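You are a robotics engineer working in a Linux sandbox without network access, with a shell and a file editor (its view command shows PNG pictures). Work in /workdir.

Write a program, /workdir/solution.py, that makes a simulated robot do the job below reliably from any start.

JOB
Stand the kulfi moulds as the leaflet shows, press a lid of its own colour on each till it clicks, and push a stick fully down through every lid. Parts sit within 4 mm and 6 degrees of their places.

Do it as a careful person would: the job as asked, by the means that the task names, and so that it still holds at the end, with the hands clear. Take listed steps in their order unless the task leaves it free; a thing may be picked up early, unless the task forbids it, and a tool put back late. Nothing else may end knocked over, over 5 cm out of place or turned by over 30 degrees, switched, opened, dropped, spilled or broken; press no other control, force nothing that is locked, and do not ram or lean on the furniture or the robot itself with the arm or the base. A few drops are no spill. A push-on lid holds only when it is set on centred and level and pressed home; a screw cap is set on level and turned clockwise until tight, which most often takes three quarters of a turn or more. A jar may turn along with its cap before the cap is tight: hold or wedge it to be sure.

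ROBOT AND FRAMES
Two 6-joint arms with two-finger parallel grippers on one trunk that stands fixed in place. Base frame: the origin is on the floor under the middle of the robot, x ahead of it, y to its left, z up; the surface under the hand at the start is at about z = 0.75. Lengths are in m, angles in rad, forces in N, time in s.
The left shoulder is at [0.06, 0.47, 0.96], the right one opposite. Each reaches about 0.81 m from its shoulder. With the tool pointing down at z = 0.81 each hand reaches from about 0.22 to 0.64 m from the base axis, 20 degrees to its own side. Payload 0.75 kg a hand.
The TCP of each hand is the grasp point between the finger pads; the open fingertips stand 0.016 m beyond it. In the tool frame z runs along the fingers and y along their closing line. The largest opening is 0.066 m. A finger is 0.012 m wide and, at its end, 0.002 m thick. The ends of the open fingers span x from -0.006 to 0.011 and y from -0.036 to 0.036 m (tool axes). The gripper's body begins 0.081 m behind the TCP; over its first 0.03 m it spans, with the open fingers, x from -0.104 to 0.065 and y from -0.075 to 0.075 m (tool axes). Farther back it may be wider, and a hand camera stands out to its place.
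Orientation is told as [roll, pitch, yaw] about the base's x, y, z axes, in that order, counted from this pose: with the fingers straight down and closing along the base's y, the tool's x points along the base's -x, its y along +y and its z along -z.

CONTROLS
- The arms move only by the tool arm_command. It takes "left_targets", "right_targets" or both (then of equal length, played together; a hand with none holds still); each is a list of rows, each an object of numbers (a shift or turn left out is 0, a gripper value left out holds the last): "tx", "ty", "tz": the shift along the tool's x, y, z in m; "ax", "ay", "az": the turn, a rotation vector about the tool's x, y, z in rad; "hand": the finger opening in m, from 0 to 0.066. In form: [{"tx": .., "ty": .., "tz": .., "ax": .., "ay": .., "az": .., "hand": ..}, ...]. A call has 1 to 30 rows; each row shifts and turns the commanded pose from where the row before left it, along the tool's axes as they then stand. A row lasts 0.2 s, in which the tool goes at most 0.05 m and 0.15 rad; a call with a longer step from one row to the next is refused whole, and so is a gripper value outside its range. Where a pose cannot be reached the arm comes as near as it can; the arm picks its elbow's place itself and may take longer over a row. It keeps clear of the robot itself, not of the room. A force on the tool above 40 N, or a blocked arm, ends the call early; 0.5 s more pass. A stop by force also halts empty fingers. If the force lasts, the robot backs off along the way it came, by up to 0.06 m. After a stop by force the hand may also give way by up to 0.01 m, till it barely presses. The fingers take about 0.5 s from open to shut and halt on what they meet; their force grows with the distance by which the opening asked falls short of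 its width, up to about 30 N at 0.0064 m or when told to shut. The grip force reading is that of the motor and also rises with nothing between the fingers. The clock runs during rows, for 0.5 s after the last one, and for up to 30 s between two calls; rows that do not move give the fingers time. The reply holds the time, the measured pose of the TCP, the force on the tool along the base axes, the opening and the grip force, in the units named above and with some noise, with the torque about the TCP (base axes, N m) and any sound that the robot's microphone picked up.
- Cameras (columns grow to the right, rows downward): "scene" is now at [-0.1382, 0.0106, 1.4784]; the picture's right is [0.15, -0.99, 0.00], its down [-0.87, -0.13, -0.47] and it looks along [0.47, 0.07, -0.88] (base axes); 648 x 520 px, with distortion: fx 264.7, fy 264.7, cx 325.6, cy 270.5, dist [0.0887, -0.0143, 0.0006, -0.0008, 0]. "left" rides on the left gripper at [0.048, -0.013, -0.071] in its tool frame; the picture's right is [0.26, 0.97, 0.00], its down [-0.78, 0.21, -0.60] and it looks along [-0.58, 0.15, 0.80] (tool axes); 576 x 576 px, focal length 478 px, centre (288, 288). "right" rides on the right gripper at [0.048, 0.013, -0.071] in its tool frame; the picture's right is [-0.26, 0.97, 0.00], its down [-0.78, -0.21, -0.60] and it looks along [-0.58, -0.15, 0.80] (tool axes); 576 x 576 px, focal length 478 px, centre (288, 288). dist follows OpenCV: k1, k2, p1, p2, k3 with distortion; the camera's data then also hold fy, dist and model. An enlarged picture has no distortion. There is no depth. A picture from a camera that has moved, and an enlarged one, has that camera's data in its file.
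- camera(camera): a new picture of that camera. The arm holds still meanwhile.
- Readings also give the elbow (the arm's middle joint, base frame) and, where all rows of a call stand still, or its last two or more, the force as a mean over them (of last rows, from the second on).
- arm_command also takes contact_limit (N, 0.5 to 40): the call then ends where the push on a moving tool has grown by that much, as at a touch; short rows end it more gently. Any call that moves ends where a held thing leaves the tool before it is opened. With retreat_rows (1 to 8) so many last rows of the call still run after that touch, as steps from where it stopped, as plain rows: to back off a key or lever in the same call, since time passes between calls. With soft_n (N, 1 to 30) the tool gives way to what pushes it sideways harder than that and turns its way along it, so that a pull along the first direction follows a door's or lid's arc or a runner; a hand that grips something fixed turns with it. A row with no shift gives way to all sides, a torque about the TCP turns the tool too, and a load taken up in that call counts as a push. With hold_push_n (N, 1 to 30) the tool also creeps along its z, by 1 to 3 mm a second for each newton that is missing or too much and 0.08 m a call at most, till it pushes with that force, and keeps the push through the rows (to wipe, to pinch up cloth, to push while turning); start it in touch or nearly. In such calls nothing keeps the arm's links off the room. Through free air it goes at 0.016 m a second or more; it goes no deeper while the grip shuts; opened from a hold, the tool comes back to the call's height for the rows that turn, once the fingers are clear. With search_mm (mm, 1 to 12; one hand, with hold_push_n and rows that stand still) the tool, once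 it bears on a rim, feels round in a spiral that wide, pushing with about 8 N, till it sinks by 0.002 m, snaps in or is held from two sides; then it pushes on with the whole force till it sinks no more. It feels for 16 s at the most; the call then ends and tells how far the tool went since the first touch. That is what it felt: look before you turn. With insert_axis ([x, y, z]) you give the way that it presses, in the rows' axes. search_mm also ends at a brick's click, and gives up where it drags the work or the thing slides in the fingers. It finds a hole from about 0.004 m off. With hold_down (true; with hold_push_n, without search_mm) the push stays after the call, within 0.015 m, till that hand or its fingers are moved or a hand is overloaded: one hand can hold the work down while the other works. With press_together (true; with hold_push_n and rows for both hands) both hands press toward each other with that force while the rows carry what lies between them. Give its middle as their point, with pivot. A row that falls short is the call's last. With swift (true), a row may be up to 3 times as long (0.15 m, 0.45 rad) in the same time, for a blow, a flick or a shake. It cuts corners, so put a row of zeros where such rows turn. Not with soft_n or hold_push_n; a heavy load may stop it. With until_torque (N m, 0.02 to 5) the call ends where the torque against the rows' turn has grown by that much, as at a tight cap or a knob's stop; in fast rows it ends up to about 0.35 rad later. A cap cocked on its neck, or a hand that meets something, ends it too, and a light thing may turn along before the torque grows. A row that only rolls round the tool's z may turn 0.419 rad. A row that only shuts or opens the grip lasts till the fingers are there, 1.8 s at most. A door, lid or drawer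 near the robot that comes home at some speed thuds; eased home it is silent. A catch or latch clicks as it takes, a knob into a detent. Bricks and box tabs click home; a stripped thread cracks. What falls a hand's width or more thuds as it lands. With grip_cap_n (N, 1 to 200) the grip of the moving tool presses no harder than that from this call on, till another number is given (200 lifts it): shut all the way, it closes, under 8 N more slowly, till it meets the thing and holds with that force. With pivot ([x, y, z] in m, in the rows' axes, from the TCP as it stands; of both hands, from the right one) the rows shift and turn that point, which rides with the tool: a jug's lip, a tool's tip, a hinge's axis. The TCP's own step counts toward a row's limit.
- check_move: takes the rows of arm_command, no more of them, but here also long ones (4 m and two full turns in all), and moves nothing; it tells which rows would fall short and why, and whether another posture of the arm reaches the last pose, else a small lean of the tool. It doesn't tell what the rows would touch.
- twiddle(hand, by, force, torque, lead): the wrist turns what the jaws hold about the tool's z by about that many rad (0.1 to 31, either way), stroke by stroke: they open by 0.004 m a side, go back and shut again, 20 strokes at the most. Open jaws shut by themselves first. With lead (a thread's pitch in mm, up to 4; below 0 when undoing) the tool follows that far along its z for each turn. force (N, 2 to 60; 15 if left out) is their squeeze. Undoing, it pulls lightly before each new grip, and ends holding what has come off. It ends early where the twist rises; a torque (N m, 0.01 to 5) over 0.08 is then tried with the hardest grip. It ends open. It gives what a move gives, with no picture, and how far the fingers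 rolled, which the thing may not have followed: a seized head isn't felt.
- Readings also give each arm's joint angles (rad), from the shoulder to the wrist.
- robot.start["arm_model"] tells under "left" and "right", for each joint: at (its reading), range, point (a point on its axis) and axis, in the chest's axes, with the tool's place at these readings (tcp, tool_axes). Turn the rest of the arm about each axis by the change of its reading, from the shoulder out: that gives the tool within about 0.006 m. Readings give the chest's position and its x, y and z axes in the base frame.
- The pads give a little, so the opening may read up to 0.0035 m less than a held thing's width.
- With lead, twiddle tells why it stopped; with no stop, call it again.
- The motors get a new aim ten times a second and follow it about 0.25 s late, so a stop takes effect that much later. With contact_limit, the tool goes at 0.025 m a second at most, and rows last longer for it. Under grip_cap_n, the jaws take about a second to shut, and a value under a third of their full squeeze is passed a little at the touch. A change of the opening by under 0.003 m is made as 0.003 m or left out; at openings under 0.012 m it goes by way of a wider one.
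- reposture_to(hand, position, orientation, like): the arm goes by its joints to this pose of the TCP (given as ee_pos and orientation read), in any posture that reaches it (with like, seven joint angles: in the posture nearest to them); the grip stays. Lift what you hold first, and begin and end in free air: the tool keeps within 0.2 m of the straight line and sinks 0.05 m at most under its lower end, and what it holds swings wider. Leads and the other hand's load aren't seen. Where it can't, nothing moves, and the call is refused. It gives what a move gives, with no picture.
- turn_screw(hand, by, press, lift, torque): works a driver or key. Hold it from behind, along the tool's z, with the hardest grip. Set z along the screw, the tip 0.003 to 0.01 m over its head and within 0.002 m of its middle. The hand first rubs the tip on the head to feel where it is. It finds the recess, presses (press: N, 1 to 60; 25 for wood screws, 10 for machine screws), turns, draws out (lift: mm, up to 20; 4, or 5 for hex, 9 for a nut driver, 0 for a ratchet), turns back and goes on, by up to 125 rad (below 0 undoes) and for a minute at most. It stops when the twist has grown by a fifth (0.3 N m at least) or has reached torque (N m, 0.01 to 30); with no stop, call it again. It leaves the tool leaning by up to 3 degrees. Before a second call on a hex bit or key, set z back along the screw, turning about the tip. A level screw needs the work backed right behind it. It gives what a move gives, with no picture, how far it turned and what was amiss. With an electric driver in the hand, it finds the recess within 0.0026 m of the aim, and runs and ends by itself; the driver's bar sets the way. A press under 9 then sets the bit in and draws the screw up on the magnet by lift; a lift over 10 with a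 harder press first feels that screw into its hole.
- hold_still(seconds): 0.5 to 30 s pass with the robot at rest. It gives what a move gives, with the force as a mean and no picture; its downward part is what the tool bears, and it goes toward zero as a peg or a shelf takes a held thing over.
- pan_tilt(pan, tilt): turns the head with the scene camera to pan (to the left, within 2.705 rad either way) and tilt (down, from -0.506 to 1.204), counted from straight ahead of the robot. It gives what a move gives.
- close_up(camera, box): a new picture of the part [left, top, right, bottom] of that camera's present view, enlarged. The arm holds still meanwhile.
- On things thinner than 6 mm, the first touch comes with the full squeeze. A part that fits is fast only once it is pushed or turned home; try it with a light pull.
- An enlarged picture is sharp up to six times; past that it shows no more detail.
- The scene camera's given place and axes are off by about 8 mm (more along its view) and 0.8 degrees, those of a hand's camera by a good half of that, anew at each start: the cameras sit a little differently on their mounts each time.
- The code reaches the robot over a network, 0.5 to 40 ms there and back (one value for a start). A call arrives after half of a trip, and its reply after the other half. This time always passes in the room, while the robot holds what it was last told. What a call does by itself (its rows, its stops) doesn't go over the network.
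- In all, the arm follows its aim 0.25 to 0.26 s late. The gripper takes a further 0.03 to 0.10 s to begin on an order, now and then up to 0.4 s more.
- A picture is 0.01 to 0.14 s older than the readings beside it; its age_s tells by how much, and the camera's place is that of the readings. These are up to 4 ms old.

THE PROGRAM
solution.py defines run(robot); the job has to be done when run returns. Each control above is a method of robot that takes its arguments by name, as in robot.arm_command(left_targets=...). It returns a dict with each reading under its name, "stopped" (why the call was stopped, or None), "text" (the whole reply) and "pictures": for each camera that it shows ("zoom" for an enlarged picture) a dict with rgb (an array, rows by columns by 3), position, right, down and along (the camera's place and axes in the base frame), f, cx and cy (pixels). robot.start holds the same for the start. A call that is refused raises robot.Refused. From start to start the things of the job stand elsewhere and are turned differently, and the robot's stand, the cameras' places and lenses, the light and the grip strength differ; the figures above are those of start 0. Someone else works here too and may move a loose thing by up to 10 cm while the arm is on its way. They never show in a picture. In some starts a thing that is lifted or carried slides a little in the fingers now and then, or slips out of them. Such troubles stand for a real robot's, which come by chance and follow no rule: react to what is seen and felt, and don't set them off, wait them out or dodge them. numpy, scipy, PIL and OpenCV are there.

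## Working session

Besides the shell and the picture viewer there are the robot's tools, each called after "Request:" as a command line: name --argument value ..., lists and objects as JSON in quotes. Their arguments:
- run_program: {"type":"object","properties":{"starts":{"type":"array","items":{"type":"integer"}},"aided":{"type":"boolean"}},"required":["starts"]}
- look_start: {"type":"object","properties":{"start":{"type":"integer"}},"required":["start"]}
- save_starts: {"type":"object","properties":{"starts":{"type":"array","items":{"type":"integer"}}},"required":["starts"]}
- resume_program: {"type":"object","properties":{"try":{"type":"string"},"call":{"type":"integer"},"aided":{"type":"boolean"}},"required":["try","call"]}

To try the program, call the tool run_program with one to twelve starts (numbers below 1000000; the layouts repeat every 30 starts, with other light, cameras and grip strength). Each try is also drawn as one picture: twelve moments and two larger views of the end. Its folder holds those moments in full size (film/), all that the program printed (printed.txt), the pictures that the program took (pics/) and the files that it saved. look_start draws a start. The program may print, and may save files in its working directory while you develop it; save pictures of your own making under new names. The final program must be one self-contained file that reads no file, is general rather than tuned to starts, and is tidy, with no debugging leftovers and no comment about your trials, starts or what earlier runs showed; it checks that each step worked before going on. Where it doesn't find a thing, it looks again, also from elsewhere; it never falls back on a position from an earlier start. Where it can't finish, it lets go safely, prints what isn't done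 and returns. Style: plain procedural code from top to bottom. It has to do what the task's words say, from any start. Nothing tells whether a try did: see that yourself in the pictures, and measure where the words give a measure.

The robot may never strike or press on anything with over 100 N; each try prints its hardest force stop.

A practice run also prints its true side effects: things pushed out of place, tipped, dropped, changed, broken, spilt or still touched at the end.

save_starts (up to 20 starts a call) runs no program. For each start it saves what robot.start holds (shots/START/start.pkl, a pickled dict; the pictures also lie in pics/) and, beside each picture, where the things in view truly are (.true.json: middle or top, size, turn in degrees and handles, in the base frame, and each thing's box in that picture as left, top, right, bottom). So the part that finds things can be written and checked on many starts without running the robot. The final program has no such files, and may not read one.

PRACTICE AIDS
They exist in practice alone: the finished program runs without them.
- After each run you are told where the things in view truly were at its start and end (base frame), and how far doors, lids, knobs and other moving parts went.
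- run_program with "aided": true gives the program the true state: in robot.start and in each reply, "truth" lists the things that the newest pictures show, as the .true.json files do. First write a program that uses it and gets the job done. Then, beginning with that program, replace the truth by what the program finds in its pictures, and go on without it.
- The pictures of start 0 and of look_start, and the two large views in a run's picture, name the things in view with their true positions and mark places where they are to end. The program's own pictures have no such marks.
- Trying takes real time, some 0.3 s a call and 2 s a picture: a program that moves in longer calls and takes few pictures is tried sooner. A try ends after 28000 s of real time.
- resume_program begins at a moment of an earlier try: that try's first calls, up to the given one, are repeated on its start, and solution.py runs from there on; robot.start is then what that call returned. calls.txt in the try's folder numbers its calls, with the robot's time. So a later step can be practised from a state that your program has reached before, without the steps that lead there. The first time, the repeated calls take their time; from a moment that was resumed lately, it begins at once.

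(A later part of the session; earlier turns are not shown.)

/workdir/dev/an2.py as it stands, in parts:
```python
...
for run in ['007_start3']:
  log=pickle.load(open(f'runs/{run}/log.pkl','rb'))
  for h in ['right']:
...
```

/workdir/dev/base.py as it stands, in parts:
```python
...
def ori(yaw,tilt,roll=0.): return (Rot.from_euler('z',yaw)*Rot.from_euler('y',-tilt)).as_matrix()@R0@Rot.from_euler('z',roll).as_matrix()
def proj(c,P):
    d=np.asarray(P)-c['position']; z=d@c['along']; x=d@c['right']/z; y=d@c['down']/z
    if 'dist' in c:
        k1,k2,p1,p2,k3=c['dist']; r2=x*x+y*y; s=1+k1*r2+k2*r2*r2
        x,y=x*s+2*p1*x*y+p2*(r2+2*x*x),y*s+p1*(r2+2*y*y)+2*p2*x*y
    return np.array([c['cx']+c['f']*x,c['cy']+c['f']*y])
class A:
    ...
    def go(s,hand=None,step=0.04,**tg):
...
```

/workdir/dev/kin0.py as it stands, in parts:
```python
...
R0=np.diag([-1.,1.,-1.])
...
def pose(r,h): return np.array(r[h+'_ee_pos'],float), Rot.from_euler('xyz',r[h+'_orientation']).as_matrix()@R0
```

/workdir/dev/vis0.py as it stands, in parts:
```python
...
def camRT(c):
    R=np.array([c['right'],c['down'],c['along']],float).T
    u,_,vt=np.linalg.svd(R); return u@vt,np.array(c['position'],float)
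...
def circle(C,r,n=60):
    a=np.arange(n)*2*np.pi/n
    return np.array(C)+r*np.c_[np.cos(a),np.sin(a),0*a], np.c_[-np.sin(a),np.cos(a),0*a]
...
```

View /tmp/m.png

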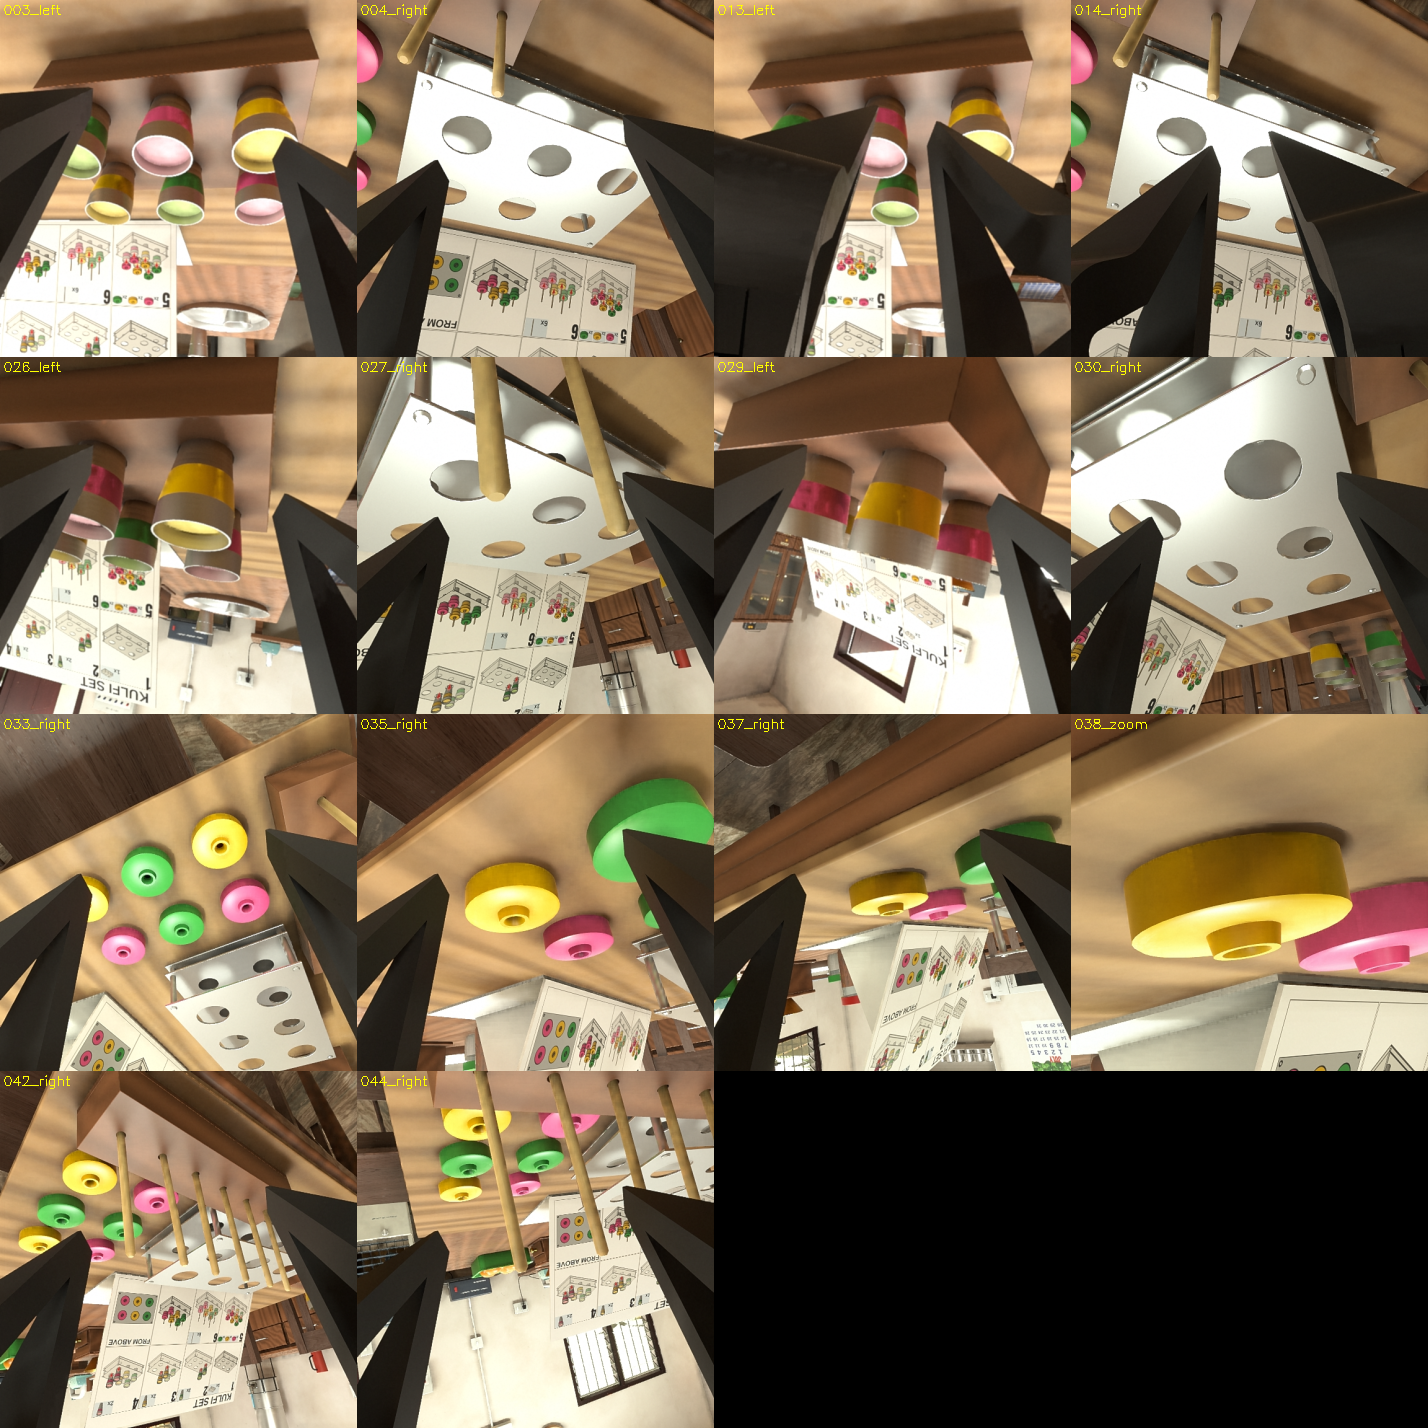

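```bash
cd /workdir; cat dev/base.py > solution.py; cat >> solution.py <<'E'
def run(robot):
    a=A(robot); log=[]
    a.go(left=(np.array([0.35,0.55,1.1]),R0),right=(np.array([0.36,-0.25,1.1]),R0))
    robot.pan_tilt(pan=-0.2,tilt=0.6); cam=robot.camera(camera='scene')['pictures']['scene']
    p=np.array([0.36,-0.05,1.15]); 
    a.go(right=(p,ori(1.4,1.2)))
    los=p+[0,-0.06,0]-cam['position']; los/=np.linalg.norm(los)
    z=np.array([0,1.,0]); z-=los*(z@los); z/=np.linalg.norm(z)
    for R,w in [(np.c_[np.cross(-los,z),-los,z],0.0),(np.c_[los,np.cross(z,los),z],0.066),(np.c_[los,np.cross(z,los),z],0.006),(np.c_[np.cross(los,z),los,z],0.0),(np.c_[-los,np.cross(z,-los),z],0.066)]:
        if np.trace(R.T@a.cmd['right'][1])<-0.5: a.go(right=(p,ori(1.5,1.5)))
        a.go(right=(p,R),hand=w); a.r=robot.arm_command(right_targets=[{},{}])
        u=proj(cam,np.array(p)-0.065*R[:,2]); ww=cam['f']*0.22
        r=robot.close_up(camera='scene',box=[int(u[0]-ww),int(u[1]-ww*0.8),int(u[0]+ww),int(u[1]+ww*0.8)])
        log.append((a.r,r['pictures']['zoom']))
    pickle.dump(log,open('log.pkl','wb'))
E
cat > dev/an3.py <<'E'
import sys,pickle,glob; sys.path.insert(0,'dev')
from kin0 import *; from vis0 import *
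log=pickle.load(open(sorted(glob.glob('runs/012*'))[0]+'/log.pkl','rb')); ims=[]
for r,c in log:
    p,R=pose(r,'right'); Rc,t=camRT(c); los=(p-t)@R; k=1 if abs(los[0])>abs(los[1]) else 0
    a,z=np.meshgrid(np.arange(-110,110,.4),np.arange(-170,40,.4))
    P=p+(a[...,None]*R[:,k]+z[...,None]*R[:,2])/1000; u=proj(c,Rc,t,P).astype(np.float32)
    im=cv2.remap(((c['rgb'][...,::-1]/255)**0.55*255).astype(np.uint8),u[...,0],u[...,1],cv2.INTER_CUBIC)
    for v in range(-100,101,20): x=int((v+110)/.4); cv2.line(im,(x,0),(x,8),(0,0,255)); cv2.putText(im,str(v),(x-10,20),0,.35,(0,0,255))
    for v in range(-160,41,20):
        y=int((v+170)/.4); cv2.putText(im,str(v),(0,y+4),0,.35,(0,0,255))
        for w in range(-100,101,20): cv2.circle(im,(int((w+110)/.4),y),1,(0,0,255),-1)
    ims.append(im); print(los,k)
cv2.imwrite('/tmp/m.png',np.vstack([np.hstack(ims[:2]),np.hstack([ims[3],ims[4]])]))
E
```

```text
(no output)
```

Request:
run_program --starts '[10]' --aided true

```text
start 10: the program ran to its end; ended at 21 s after 19 calls; force stops 0; side effects: none; picture: runs/012_start10/film.png
truly, at the start (base frame, m): green kulfi mould middle [0.625, 0.3, 0.809], turned -90.0 degrees; bamboo stick middle [0.48, -0.135, 0.832], turned -90.0 degrees; green kulfi mould middle [0.545, 0.225, 0.809], turned -90.0 degrees; bamboo stick middle [0.48, -0.175, 0.832], turned -90.0 degrees; yellow kulfi mould middle [0.545, 0.375, 0.809], turned -90.0 degrees; bamboo stick middle [0.48, -0.215, 0.832], turned -90.0 degrees; yellow kulfi mould middle [0.625, 0.225, 0.809], turned -90.0 degrees; bamboo stick middle [0.48, -0.255, 0.832], turned -90.0 degrees; pink kulfi mould middle [0.625, 0.375, 0.809], turned -90.0 degrees; bamboo stick middle [0.48, -0.295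, 0.832], turned -90.0 degrees; pink kulfi mould middle [0.545, 0.3, 0.809], turned -90.0 degrees; bamboo stick middle [0.48, -0.335, 0.832], turned -90.0 degrees; green kulfi lid middle [0.645, -0.24, 0.769], turned 0.0 degrees; green kulfi lid middle [0.645, -0.322, 0.769], turned 0.0 degrees; yellow kulfi lid middle [0.723, -0.322, 0.769], turned 0.0 degrees; yellow kulfi lid middle [0.567, -0.322, 0.769], turned -90.0 degrees
truly, at the end (base frame, m): green kulfi mould middle [0.625, 0.3, 0.809], turned -90.0 degrees; bamboo stick middle [0.48, -0.135, 0.832], turned -90.0 degrees; green kulfi mould middle [0.545, 0.225, 0.809], turned -90.0 degrees; bamboo stick middle [0.48, -0.175, 0.832], turned -90.0 degrees; yellow kulfi mould middle [0.545, 0.375, 0.809], turned -90.0 degrees; bamboo stick middle [0.48, -0.215, 0.832], turned -90.0 degrees; yellow kulfi mould middle [0.625, 0.225, 0.809], turned -90.0 degrees; bamboo stick middle [0.48, -0.255, 0.832], turned -90.0 degrees; pink kulfi mould middle [0.625, 0.375, 0.809], turned -90.0 degrees; bamboo stick middle [0.48, -0.295, 0.832], turned -90.0 degrees; pink kulfi mould middle [0.545, 0.3, 0.809], turned -90.0 degrees; bamboo stick middle [0.48, -0.335, 0.832], turned -90.0 degrees; green kulfi lid middle [0.645, -0.24, 0.769], turned 0.0 degrees; green kulfi lid middle [0.645, -0.322, 0.769], turned 0.0 degrees; yellow kulfi lid middle [0.723, -0.322, 0.769], turned 0.0 degrees; yellow kulfi lid middle [0.567, -0.322, 0.769], turned -90.0 degrees
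```

```bash
cd /workdir; python3 dev/an3.py
```

```text
[ 0.0145 -0.5972  0.0659] 0
[0.5994 0.0073 0.069 ] 1
[0.5999 0.0131 0.0729] 1
[0.5791 0.1573 0.0706] 1
[0.5756 0.1676 0.0734] 1
```

View /tmp/m.png

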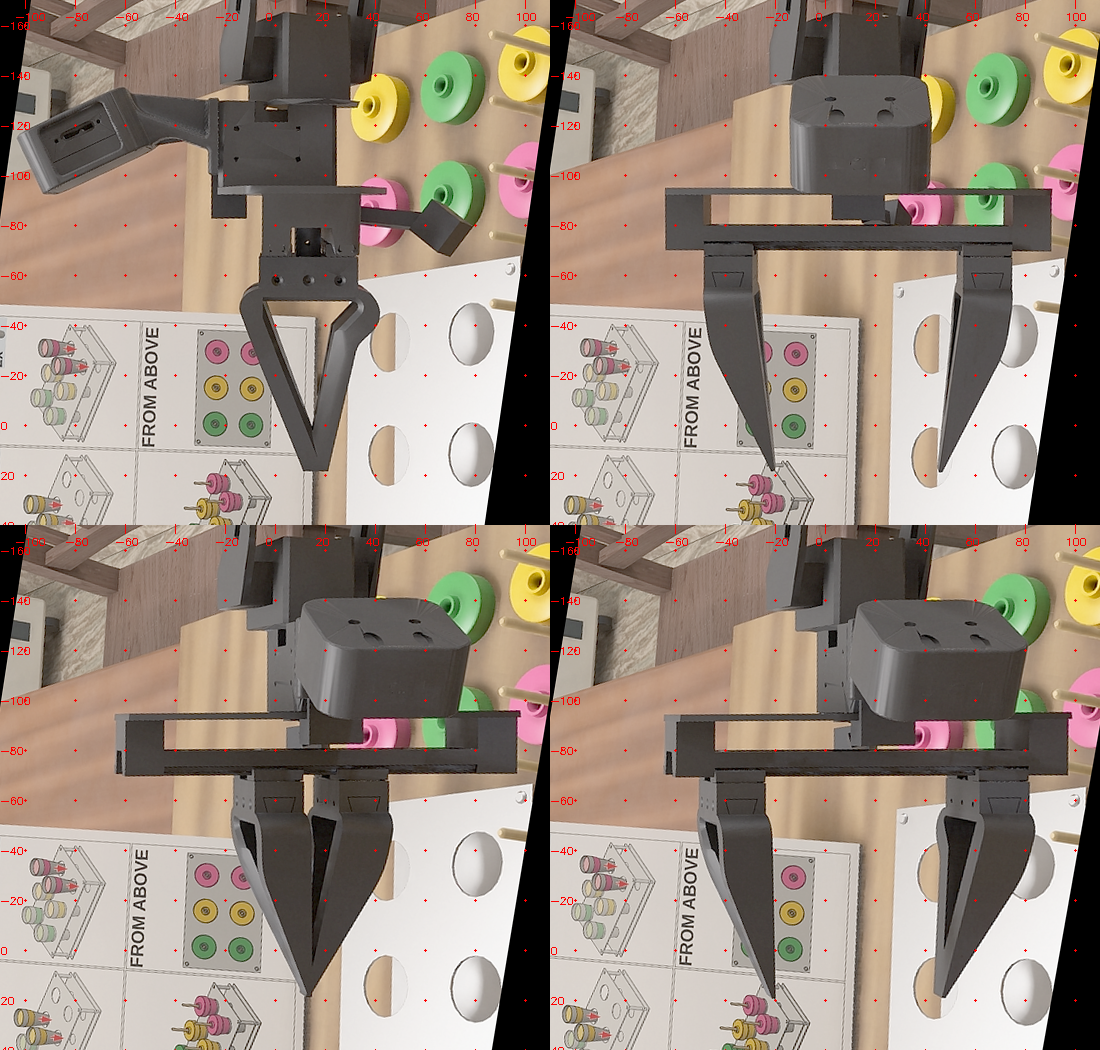

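```bash
cd /workdir; ls; ls dev runs; cat dev/base.py dev/kin0.py dev/vis0.py
```

```text
dev
pics
runs
shots
solution.py
start0
tab.py
dev:
an1.py
an2.py
an3.py
base.py
geo0.py
kin0.py
mont.py
vis0.py

runs:
002_start1
004_start8
005_start8
006_start0
007_start12
007_start3
007_start4
008_start0
008_start28
008_start5
009_start3
009_start4
010_start11
010_start12
010_start13
010_start14
010_start15
010_start17
010_start20
010_start21
010_start3
010_start4
010_start6
010_start7
011_start13
011_start17
011_start3
012_start10
import time, pickle
import numpy as np, cv2
from scipy.spatial.transform import Rotation as Rot
np.set_printoptions(precision=4,suppress=True,linewidth=200)
R0=np.diag([-1.,1.,-1.])
def rpy(r,p,y): return Rot.from_euler('xyz',[r,p,y]).as_matrix()@R0
def pose(r,h): return np.array(r[h+'_ee_pos'],float), rpy(*r[h+'_orientation'])
def rows_to(p,R,p2,R2,step=0.04,astep=0.12,nmin=1):
    rv=Rot.from_matrix(R.T@R2).as_rotvec()
    n=int(max(nmin,np.ceil(np.linalg.norm(p2-p)/step),np.ceil(np.linalg.norm(rv)/astep)))
    rows=[];Rc=R
    for i in range(n):
        t=Rc.T@(p2-p)/n; a=rv/n
        rows.append(dict(tx=float(t[0]),ty=float(t[1]),tz=float(t[2]),ax=float(a[0]),ay=float(a[1]),az=float(a[2])))
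        Rc=Rc@Rot.from_rotvec(a).as_matrix()
    return rows
def ori(yaw,tilt,roll=0.): return (Rot.from_euler('z',yaw)*Rot.from_euler('y',-tilt)).as_matrix()@R0@Rot.from_euler('z',roll).as_matrix()
def proj(c,P):
    d=np.asarray(P)-c['position']; z=d@c['along']; x=d@c['right']/z; y=d@c['down']/z
    if 'dist' in c:
        k1,k2,p1,p2,k3=c['dist']; r2=x*x+y*y; s=1+k1*r2+k2*r2*r2
        x,y=x*s+2*p1*x*y+p2*(r2+2*x*x),y*s+p1*(r2+2*y*y)+2*p2*x*y
    return np.array([c['cx']+c['f']*x,c['cy']+c['f']*y])
class A:
    def __init__(s,robot):
        s.robot=robot; s.cmd={h:pose(robot.start,h) for h in ('left','right')}; s.r=robot.start
    def go(s,hand=None,step=0.04,**tg):
        n=max(len(rows_to(*s.cmd[h],*tg[h],step=step)) for h in tg)
        rows={h:rows_to(*s.cmd[h],*tg[h],step=step,nmin=n) for h in tg}
        if hand is not None:
            for h in tg: rows[h][0]['hand']=hand
        for i in range(0,n,30):
            s.r=s.robot.arm_command(**{h+'_targets':rows[h][i:i+30] for h in tg})
            if s.r['stopped']: print('STOP',s.r['stopped'])
        s.cmd.update(tg); return s.r
def offs(robot):
    st=[t['centre'] for t in robot.start['truth'] if 'stick' in t['name']]
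    return np.array([st[0][0]-0.33,min(c[1] for c in st)+0.285,0])
import numpy as np
from scipy.spatial.transform import Rotation as Rot
np.set_printoptions(precision=4,suppress=True,linewidth=200)
L1,L2,L3=0.30594,0.300,0.1997
SH={'left':np.array([0.06,0.47,0.96]),'right':np.array([0.06,-0.47,0.96])}
R0=np.diag([-1.,1.,-1.])
def rx(a): c,s=np.cos(a),np.sin(a); return np.array([[1,0,0],[0,c,-s],[0,s,c]])
def ry(a): c,s=np.cos(a),np.sin(a); return np.array([[c,0,s],[0,1,0],[-s,0,c]])
def rz(a): c,s=np.cos(a),np.sin(a); return np.array([[c,-s,0],[s,c,0],[0,0,1]])
TOOL=ry(np.pi/2)
def fk(h,q):
    A=rz(q[0]); B=A@ry(q[1]); C=B@ry(q[2]); D=C@rx(q[3]); E=D@ry(q[4]); F=E@rx(q[5])
    el=SH[h]+L1*B[:,0]; w=el+L2*C[:,0]; p=w+L3*F[:,0]
    ax=np.array([A[:,2],A[:,1],A[:,1],C[:,0],D[:,1],F[:,0]]); pt=np.array([SH[h],SH[h],el,w,w,w])
    return p,F@TOOL,np.r_[np.cross(ax,p-pt).T,ax.T]
def ik(h,p,R):
    w=p-L3*R[:,2]-SH[h]; d=np.linalg.norm(w); q0=np.arctan2(w[1],w[0])
    q2=np.arccos(np.clip((d*d-L1*L1-L2*L2)/(2*L1*L2),-1,1))
    q1=-np.arctan2(w[2],np.hypot(w[0],w[1]))-np.arctan2(L2*np.sin(q2),L1+L2*np.cos(q2))
    M=(rz(q0)@ry(q1+q2)).T@R@TOOL.T
    return np.array([q0,q1,q2,np.arctan2(M[1,0],-M[2,0]),np.arccos(np.clip(M[0,0],-1,1)),np.arctan2(M[0,1],M[0,2])])
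def pose(r,h): return np.array(r[h+'_ee_pos'],float), Rot.from_euler('xyz',r[h+'_orientation']).as_matrix()@R0
import json,numpy as np,cv2,pickle
from scipy.optimize import least_squares
from scipy.spatial.transform import Rotation as Rot
from scipy.ndimage import map_coordinates, gaussian_filter
np.set_printoptions(precision=4,suppress=True,linewidth=200)
def camRT(c):
    R=np.array([c['right'],c['down'],c['along']],float).T
    u,_,vt=np.linalg.svd(R); return u@vt,np.array(c['position'],float)
def proj(c,R,t,P):
    d=(np.asarray(P)-t)@R
    return d[...,:2]/d[...,2:]*c['f']+[c['cx'],c['cy']]
def upd(R,t,x): return Rot.from_rotvec(x[3:6]).as_matrix()@R,t+x[:3]
def circle(C,r,n=60):
    a=np.arange(n)*2*np.pi/n
    return np.array(C)+r*np.c_[np.cos(a),np.sin(a),0*a], np.c_[-np.sin(a),np.cos(a),0*a]
def fit_rims(c,rgb,R,t,cents,r=0.0225,ranges=(12,6,3,2),off=0.5):
    g=gaussian_filter(rgb.astype(float).min(2),0.7)
    P=np.concatenate([circle(C,r)[0] for C in cents]); T=np.concatenate([circle(C,r)[1] for C in cents])
    for rg in ranges:
        u=proj(c,R,t,P); tt=proj(c,R,t,P+T*1e-4)-u; n=np.c_[tt[:,1],-tt[:,0]]; n/=np.linalg.norm(n,axis=1)[:,None]
        w=np.clip(c['f']*0.0012/((P-t)@R[:,2]),2,8)[:,None]
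        s=np.arange(-rg,rg+.01,0.25)
        def samp(o): 
            q=u[:,None]+(s[None]+o)[...,None]*n[:,None]
            return map_coordinates(g,[q[...,1]-off,q[...,0]-off],order=1,cval=np.nan)
        m=samp(0*w); sc=np.minimum(m-samp(w),m-samp(-w))*0.5+0.5*(m-0.5*samp(w)-0.5*samp(-w))
        sc=np.nan_to_num(sc,nan=-99); k=sc.argmax(1); best=sc.max(1)
        ok=(best>12)&(k>0)&(k<len(s)-1)&((P-t)@R[:,2]>0.02)
        if ok.sum()<40: return None
        q=u+s[k][:,None]*n
        f=lambda x:((proj(c,*upd(R,t,x),P[ok])-q[ok])*n[ok]).sum(1)
        sol=least_squares(f,np.zeros(6),loss='cauchy',f_scale=max(0.5,rg/5),x_scale=[1e-3]*3+[3e-3]*3)
        R,t=upd(R,t,sol.x)
    return R,t,ok.sum(),np.median(np.abs(sol.fun))
def init_boxes(c,R,t,things):
    def box(R,t,th):
        C=np.array(th['centre']); 
        if 'mould' in th['name']: P=np.r_[circle(C+[0,0,.05],.023,24)[0],circle(C-[0,0,.01],.0175,24)[0]]
        elif 'lid' in th['name']: P=np.r_[circle(C-[0,0,.01],.0265,24)[0],circle(C+[0,0,.003],.0265,24)[0]]
        else: P=np.r_[circle(C+[0,0,.066],.003,8)[0],circle(C-[0,0,.032],.003,8)[0]]
        u=proj(c,R,t,P); return np.clip(np.r_[u.min(0),u.max(0)],0,576)
    f=lambda x:np.r_[np.concatenate([box(*upd(R,t,x),th)-th['box'] for th in things]),x[:3]/0.02,x[3:]/0.1]
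    s=least_squares(f,np.zeros(6),loss='soft_l1',f_scale=2,x_scale=[1e-3]*3+[3e-3]*3)
    return upd(R,t,s.x)
if __name__=='__main__':
  for s in range(40):
    d=pickle.load(open(f'shots/{s}/start.pkl','rb')); c=d['pictures']['left']
    th=[t for t in json.load(open(f'shots/{s}/pics/000_left.true.json'))['things'] if 'mould' in t['name']]
    if len(th)<5: continue
    R0,t0=camRT(c); R,t=init_boxes(c,R0,t0,th)
    o=fit_rims(c,c['rgb'],R,t,[np.array(x['centre'])+[0,0,0.05] for x in th])
    if o is None: print(s,'fail'); continue
    R,t,n,e=o
    tcp=np.array(d['left_ee_pos']); tcpt=t+R@R0.T@(tcp-t0)
    print(s,n,round(e,2),'dcam',np.round((t-t0)*1000,1),'dtcp',np.round((tcpt-tcp)*1000,1),'rot',np.round(np.degrees(Rot.from_matrix(R@R0.T).as_rotvec()),1),'q',d['left_joint angles'][:2])
```

View /workdir/start0/pics/000_scene.png

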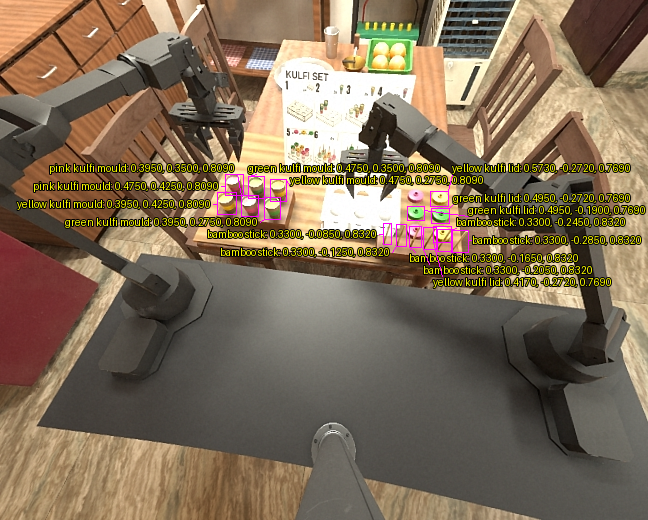

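```bash
cd /workdir; ls runs/008_start0 runs/008_start0/pics runs/011_start3 runs/011_start3/pics; cat solution.py; cat dev/mont.py
```

```text
runs/008_start0:
calls.txt
film
film.png
pics
printed.txt
solution.py

runs/008_start0/pics:
000_left.json
000_left.png
000_right.json
000_right.png
000_scene.json
000_scene.png
004_scene.json
004_scene.png
005_zoom.json
005_zoom.png
006_zoom.json
006_zoom.png
007_zoom.json
007_zoom.png
008_zoom.json
008_zoom.png

runs/011_start3:
calls.txt
film
film.png
log.pkl
pics
printed.txt
solution.py

runs/011_start3/pics:
000_left.json
000_left.png
000_right.json
000_right.png
000_scene.json
000_scene.png
003_left.json
003_left.png
004_right.json
004_right.png
006_left.json
006_left.png
007_right.json
007_right.png
010_left.json
010_left.png
011_right.json
011_right.png
013_left.json
013_left.png
014_right.json
014_right.png
016_left.json
016_left.png
017_right.json
017_right.png
019_left.json
019_left.png
020_right.json
020_right.png
023_left.json
023_left.png
024_right.json
024_right.png
026_left.json
026_left.png
027_right.json
027_right.png
029_left.json
029_left.png
030_right.json
030_right.png
033_right.json
033_right.png
035_right.json
035_right.png
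037_right.json
037_right.png
038_zoom.json
038_zoom.png
042_right.json
042_right.png
044_right.json
044_right.png
import time, pickle
import numpy as np, cv2
from scipy.spatial.transform import Rotation as Rot
np.set_printoptions(precision=4,suppress=True,linewidth=200)
R0=np.diag([-1.,1.,-1.])
def rpy(r,p,y): return Rot.from_euler('xyz',[r,p,y]).as_matrix()@R0
def pose(r,h): return np.array(r[h+'_ee_pos'],float), rpy(*r[h+'_orientation'])
def rows_to(p,R,p2,R2,step=0.04,astep=0.12,nmin=1):
    rv=Rot.from_matrix(R.T@R2).as_rotvec()
    n=int(max(nmin,np.ceil(np.linalg.norm(p2-p)/step),np.ceil(np.linalg.norm(rv)/astep)))
    rows=[];Rc=R
    for i in range(n):
        t=Rc.T@(p2-p)/n; a=rv/n
        rows.append(dict(tx=float(t[0]),ty=float(t[1]),tz=float(t[2]),ax=float(a[0]),ay=float(a[1]),az=float(a[2])))
        Rc=Rc@Rot.from_rotvec(a).as_matrix()
    return rows
def ori(yaw,tilt,roll=0.): return (Rot.from_euler('z',yaw)*Rot.from_euler('y',-tilt)).as_matrix()@R0@Rot.from_euler('z',roll).as_matrix()
def proj(c,P):
    d=np.asarray(P)-c['position']; z=d@c['along']; x=d@c['right']/z; y=d@c['down']/z
    if 'dist' in c:
        k1,k2,p1,p2,k3=c['dist']; r2=x*x+y*y; s=1+k1*r2+k2*r2*r2
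        x,y=x*s+2*p1*x*y+p2*(r2+2*x*x),y*s+p1*(r2+2*y*y)+2*p2*x*y
    return np.array([c['cx']+c['f']*x,c['cy']+c['f']*y])
class A:
    def __init__(s,robot):
        s.robot=robot; s.cmd={h:pose(robot.start,h) for h in ('left','right')}; s.r=robot.start
    def go(s,hand=None,step=0.04,**tg):
        n=max(len(rows_to(*s.cmd[h],*tg[h],step=step)) for h in tg)
        rows={h:rows_to(*s.cmd[h],*tg[h],step=step,nmin=n) for h in tg}
        if hand is not None:
            for h in tg: rows[h][0]['hand']=hand
        for i in range(0,n,30):
            s.r=s.robot.arm_command(**{h+'_targets':rows[h][i:i+30] for h in tg})
            if s.r['stopped']: print('STOP',s.r['stopped'])
        s.cmd.update(tg); return s.r
def offs(robot):
    st=[t['centre'] for t in robot.start['truth'] if 'stick' in t['name']]
    return np.array([st[0][0]-0.33,min(c[1] for c in st)+0.285,0])
def run(robot):
    a=A(robot); log=[]
    a.go(left=(np.array([0.35,0.55,1.1]),R0),right=(np.array([0.36,-0.25,1.1]),R0))
    robot.pan_tilt(pan=-0.2,tilt=0.6); cam=robot.camera(camera='scene')['pictures']['scene']
    p=np.array([0.36,-0.05,1.15]); 
    a.go(right=(p,ori(1.4,1.2)))
    los=p+[0,-0.06,0]-cam['position']; los/=np.linalg.norm(los)
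    z=np.array([0,1.,0]); z-=los*(z@los); z/=np.linalg.norm(z)
    for R,w in [(np.c_[np.cross(-los,z),-los,z],0.0),(np.c_[los,np.cross(z,los),z],0.066),(np.c_[los,np.cross(z,los),z],0.006),(np.c_[np.cross(los,z),los,z],0.0),(np.c_[-los,np.cross(z,-los),z],0.066)]:
        if np.trace(R.T@a.cmd['right'][1])<-0.5: a.go(right=(p,ori(1.5,1.5)))
        a.go(right=(p,R),hand=w); a.r=robot.arm_command(right_targets=[{},{}])
        u=proj(cam,np.array(p)-0.065*R[:,2]); ww=cam['f']*0.22
        r=robot.close_up(camera='scene',box=[int(u[0]-ww),int(u[1]-ww*0.8),int(u[0]+ww),int(u[1]+ww*0.8)])
        log.append((a.r,r['pictures']['zoom']))
    pickle.dump(log,open('log.pkl','wb'))
import sys,cv2,numpy as np
out=sys.argv[1]; cols=int(sys.argv[2]); sc=float(sys.argv[3])
ims=[cv2.imread(f) for f in sys.argv[4:]]
ims=[cv2.resize(i,None,fx=sc,fy=sc,interpolation=cv2.INTER_AREA if sc<1 else cv2.INTER_CUBIC) for i in ims]
h=max(i.shape[0] for i in ims); w=max(i.shape[1] for i in ims)
rows=(len(ims)+cols-1)//cols
M=np.zeros((rows*h,cols*w,3),np.uint8)
for k,i in enumerate(ims):
    M[k//cols*h:k//cols*h+i.shape[0],k%cols*w:k%cols*w+i.shape[1]]=i
    cv2.putText(M,sys.argv[4+k].split('/')[-1][:-4],(k%cols*w+3,k//cols*h+14),0,0.45,(0,255,255),1)
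cv2.imwrite(out,M)
```

```bash
cd /workdir; python3 dev/mont.py pics/m1.png 2 1 runs/008_start0/pics/00[5678]_zoom.png; python3 dev/mont.py pics/m2.png 3 0.8 runs/011_start3/pics/0{23_left,26_left,29_left,24_right,27_right,30_right,33_right,35_right,37_right}.png
```

```text
(no output)
```

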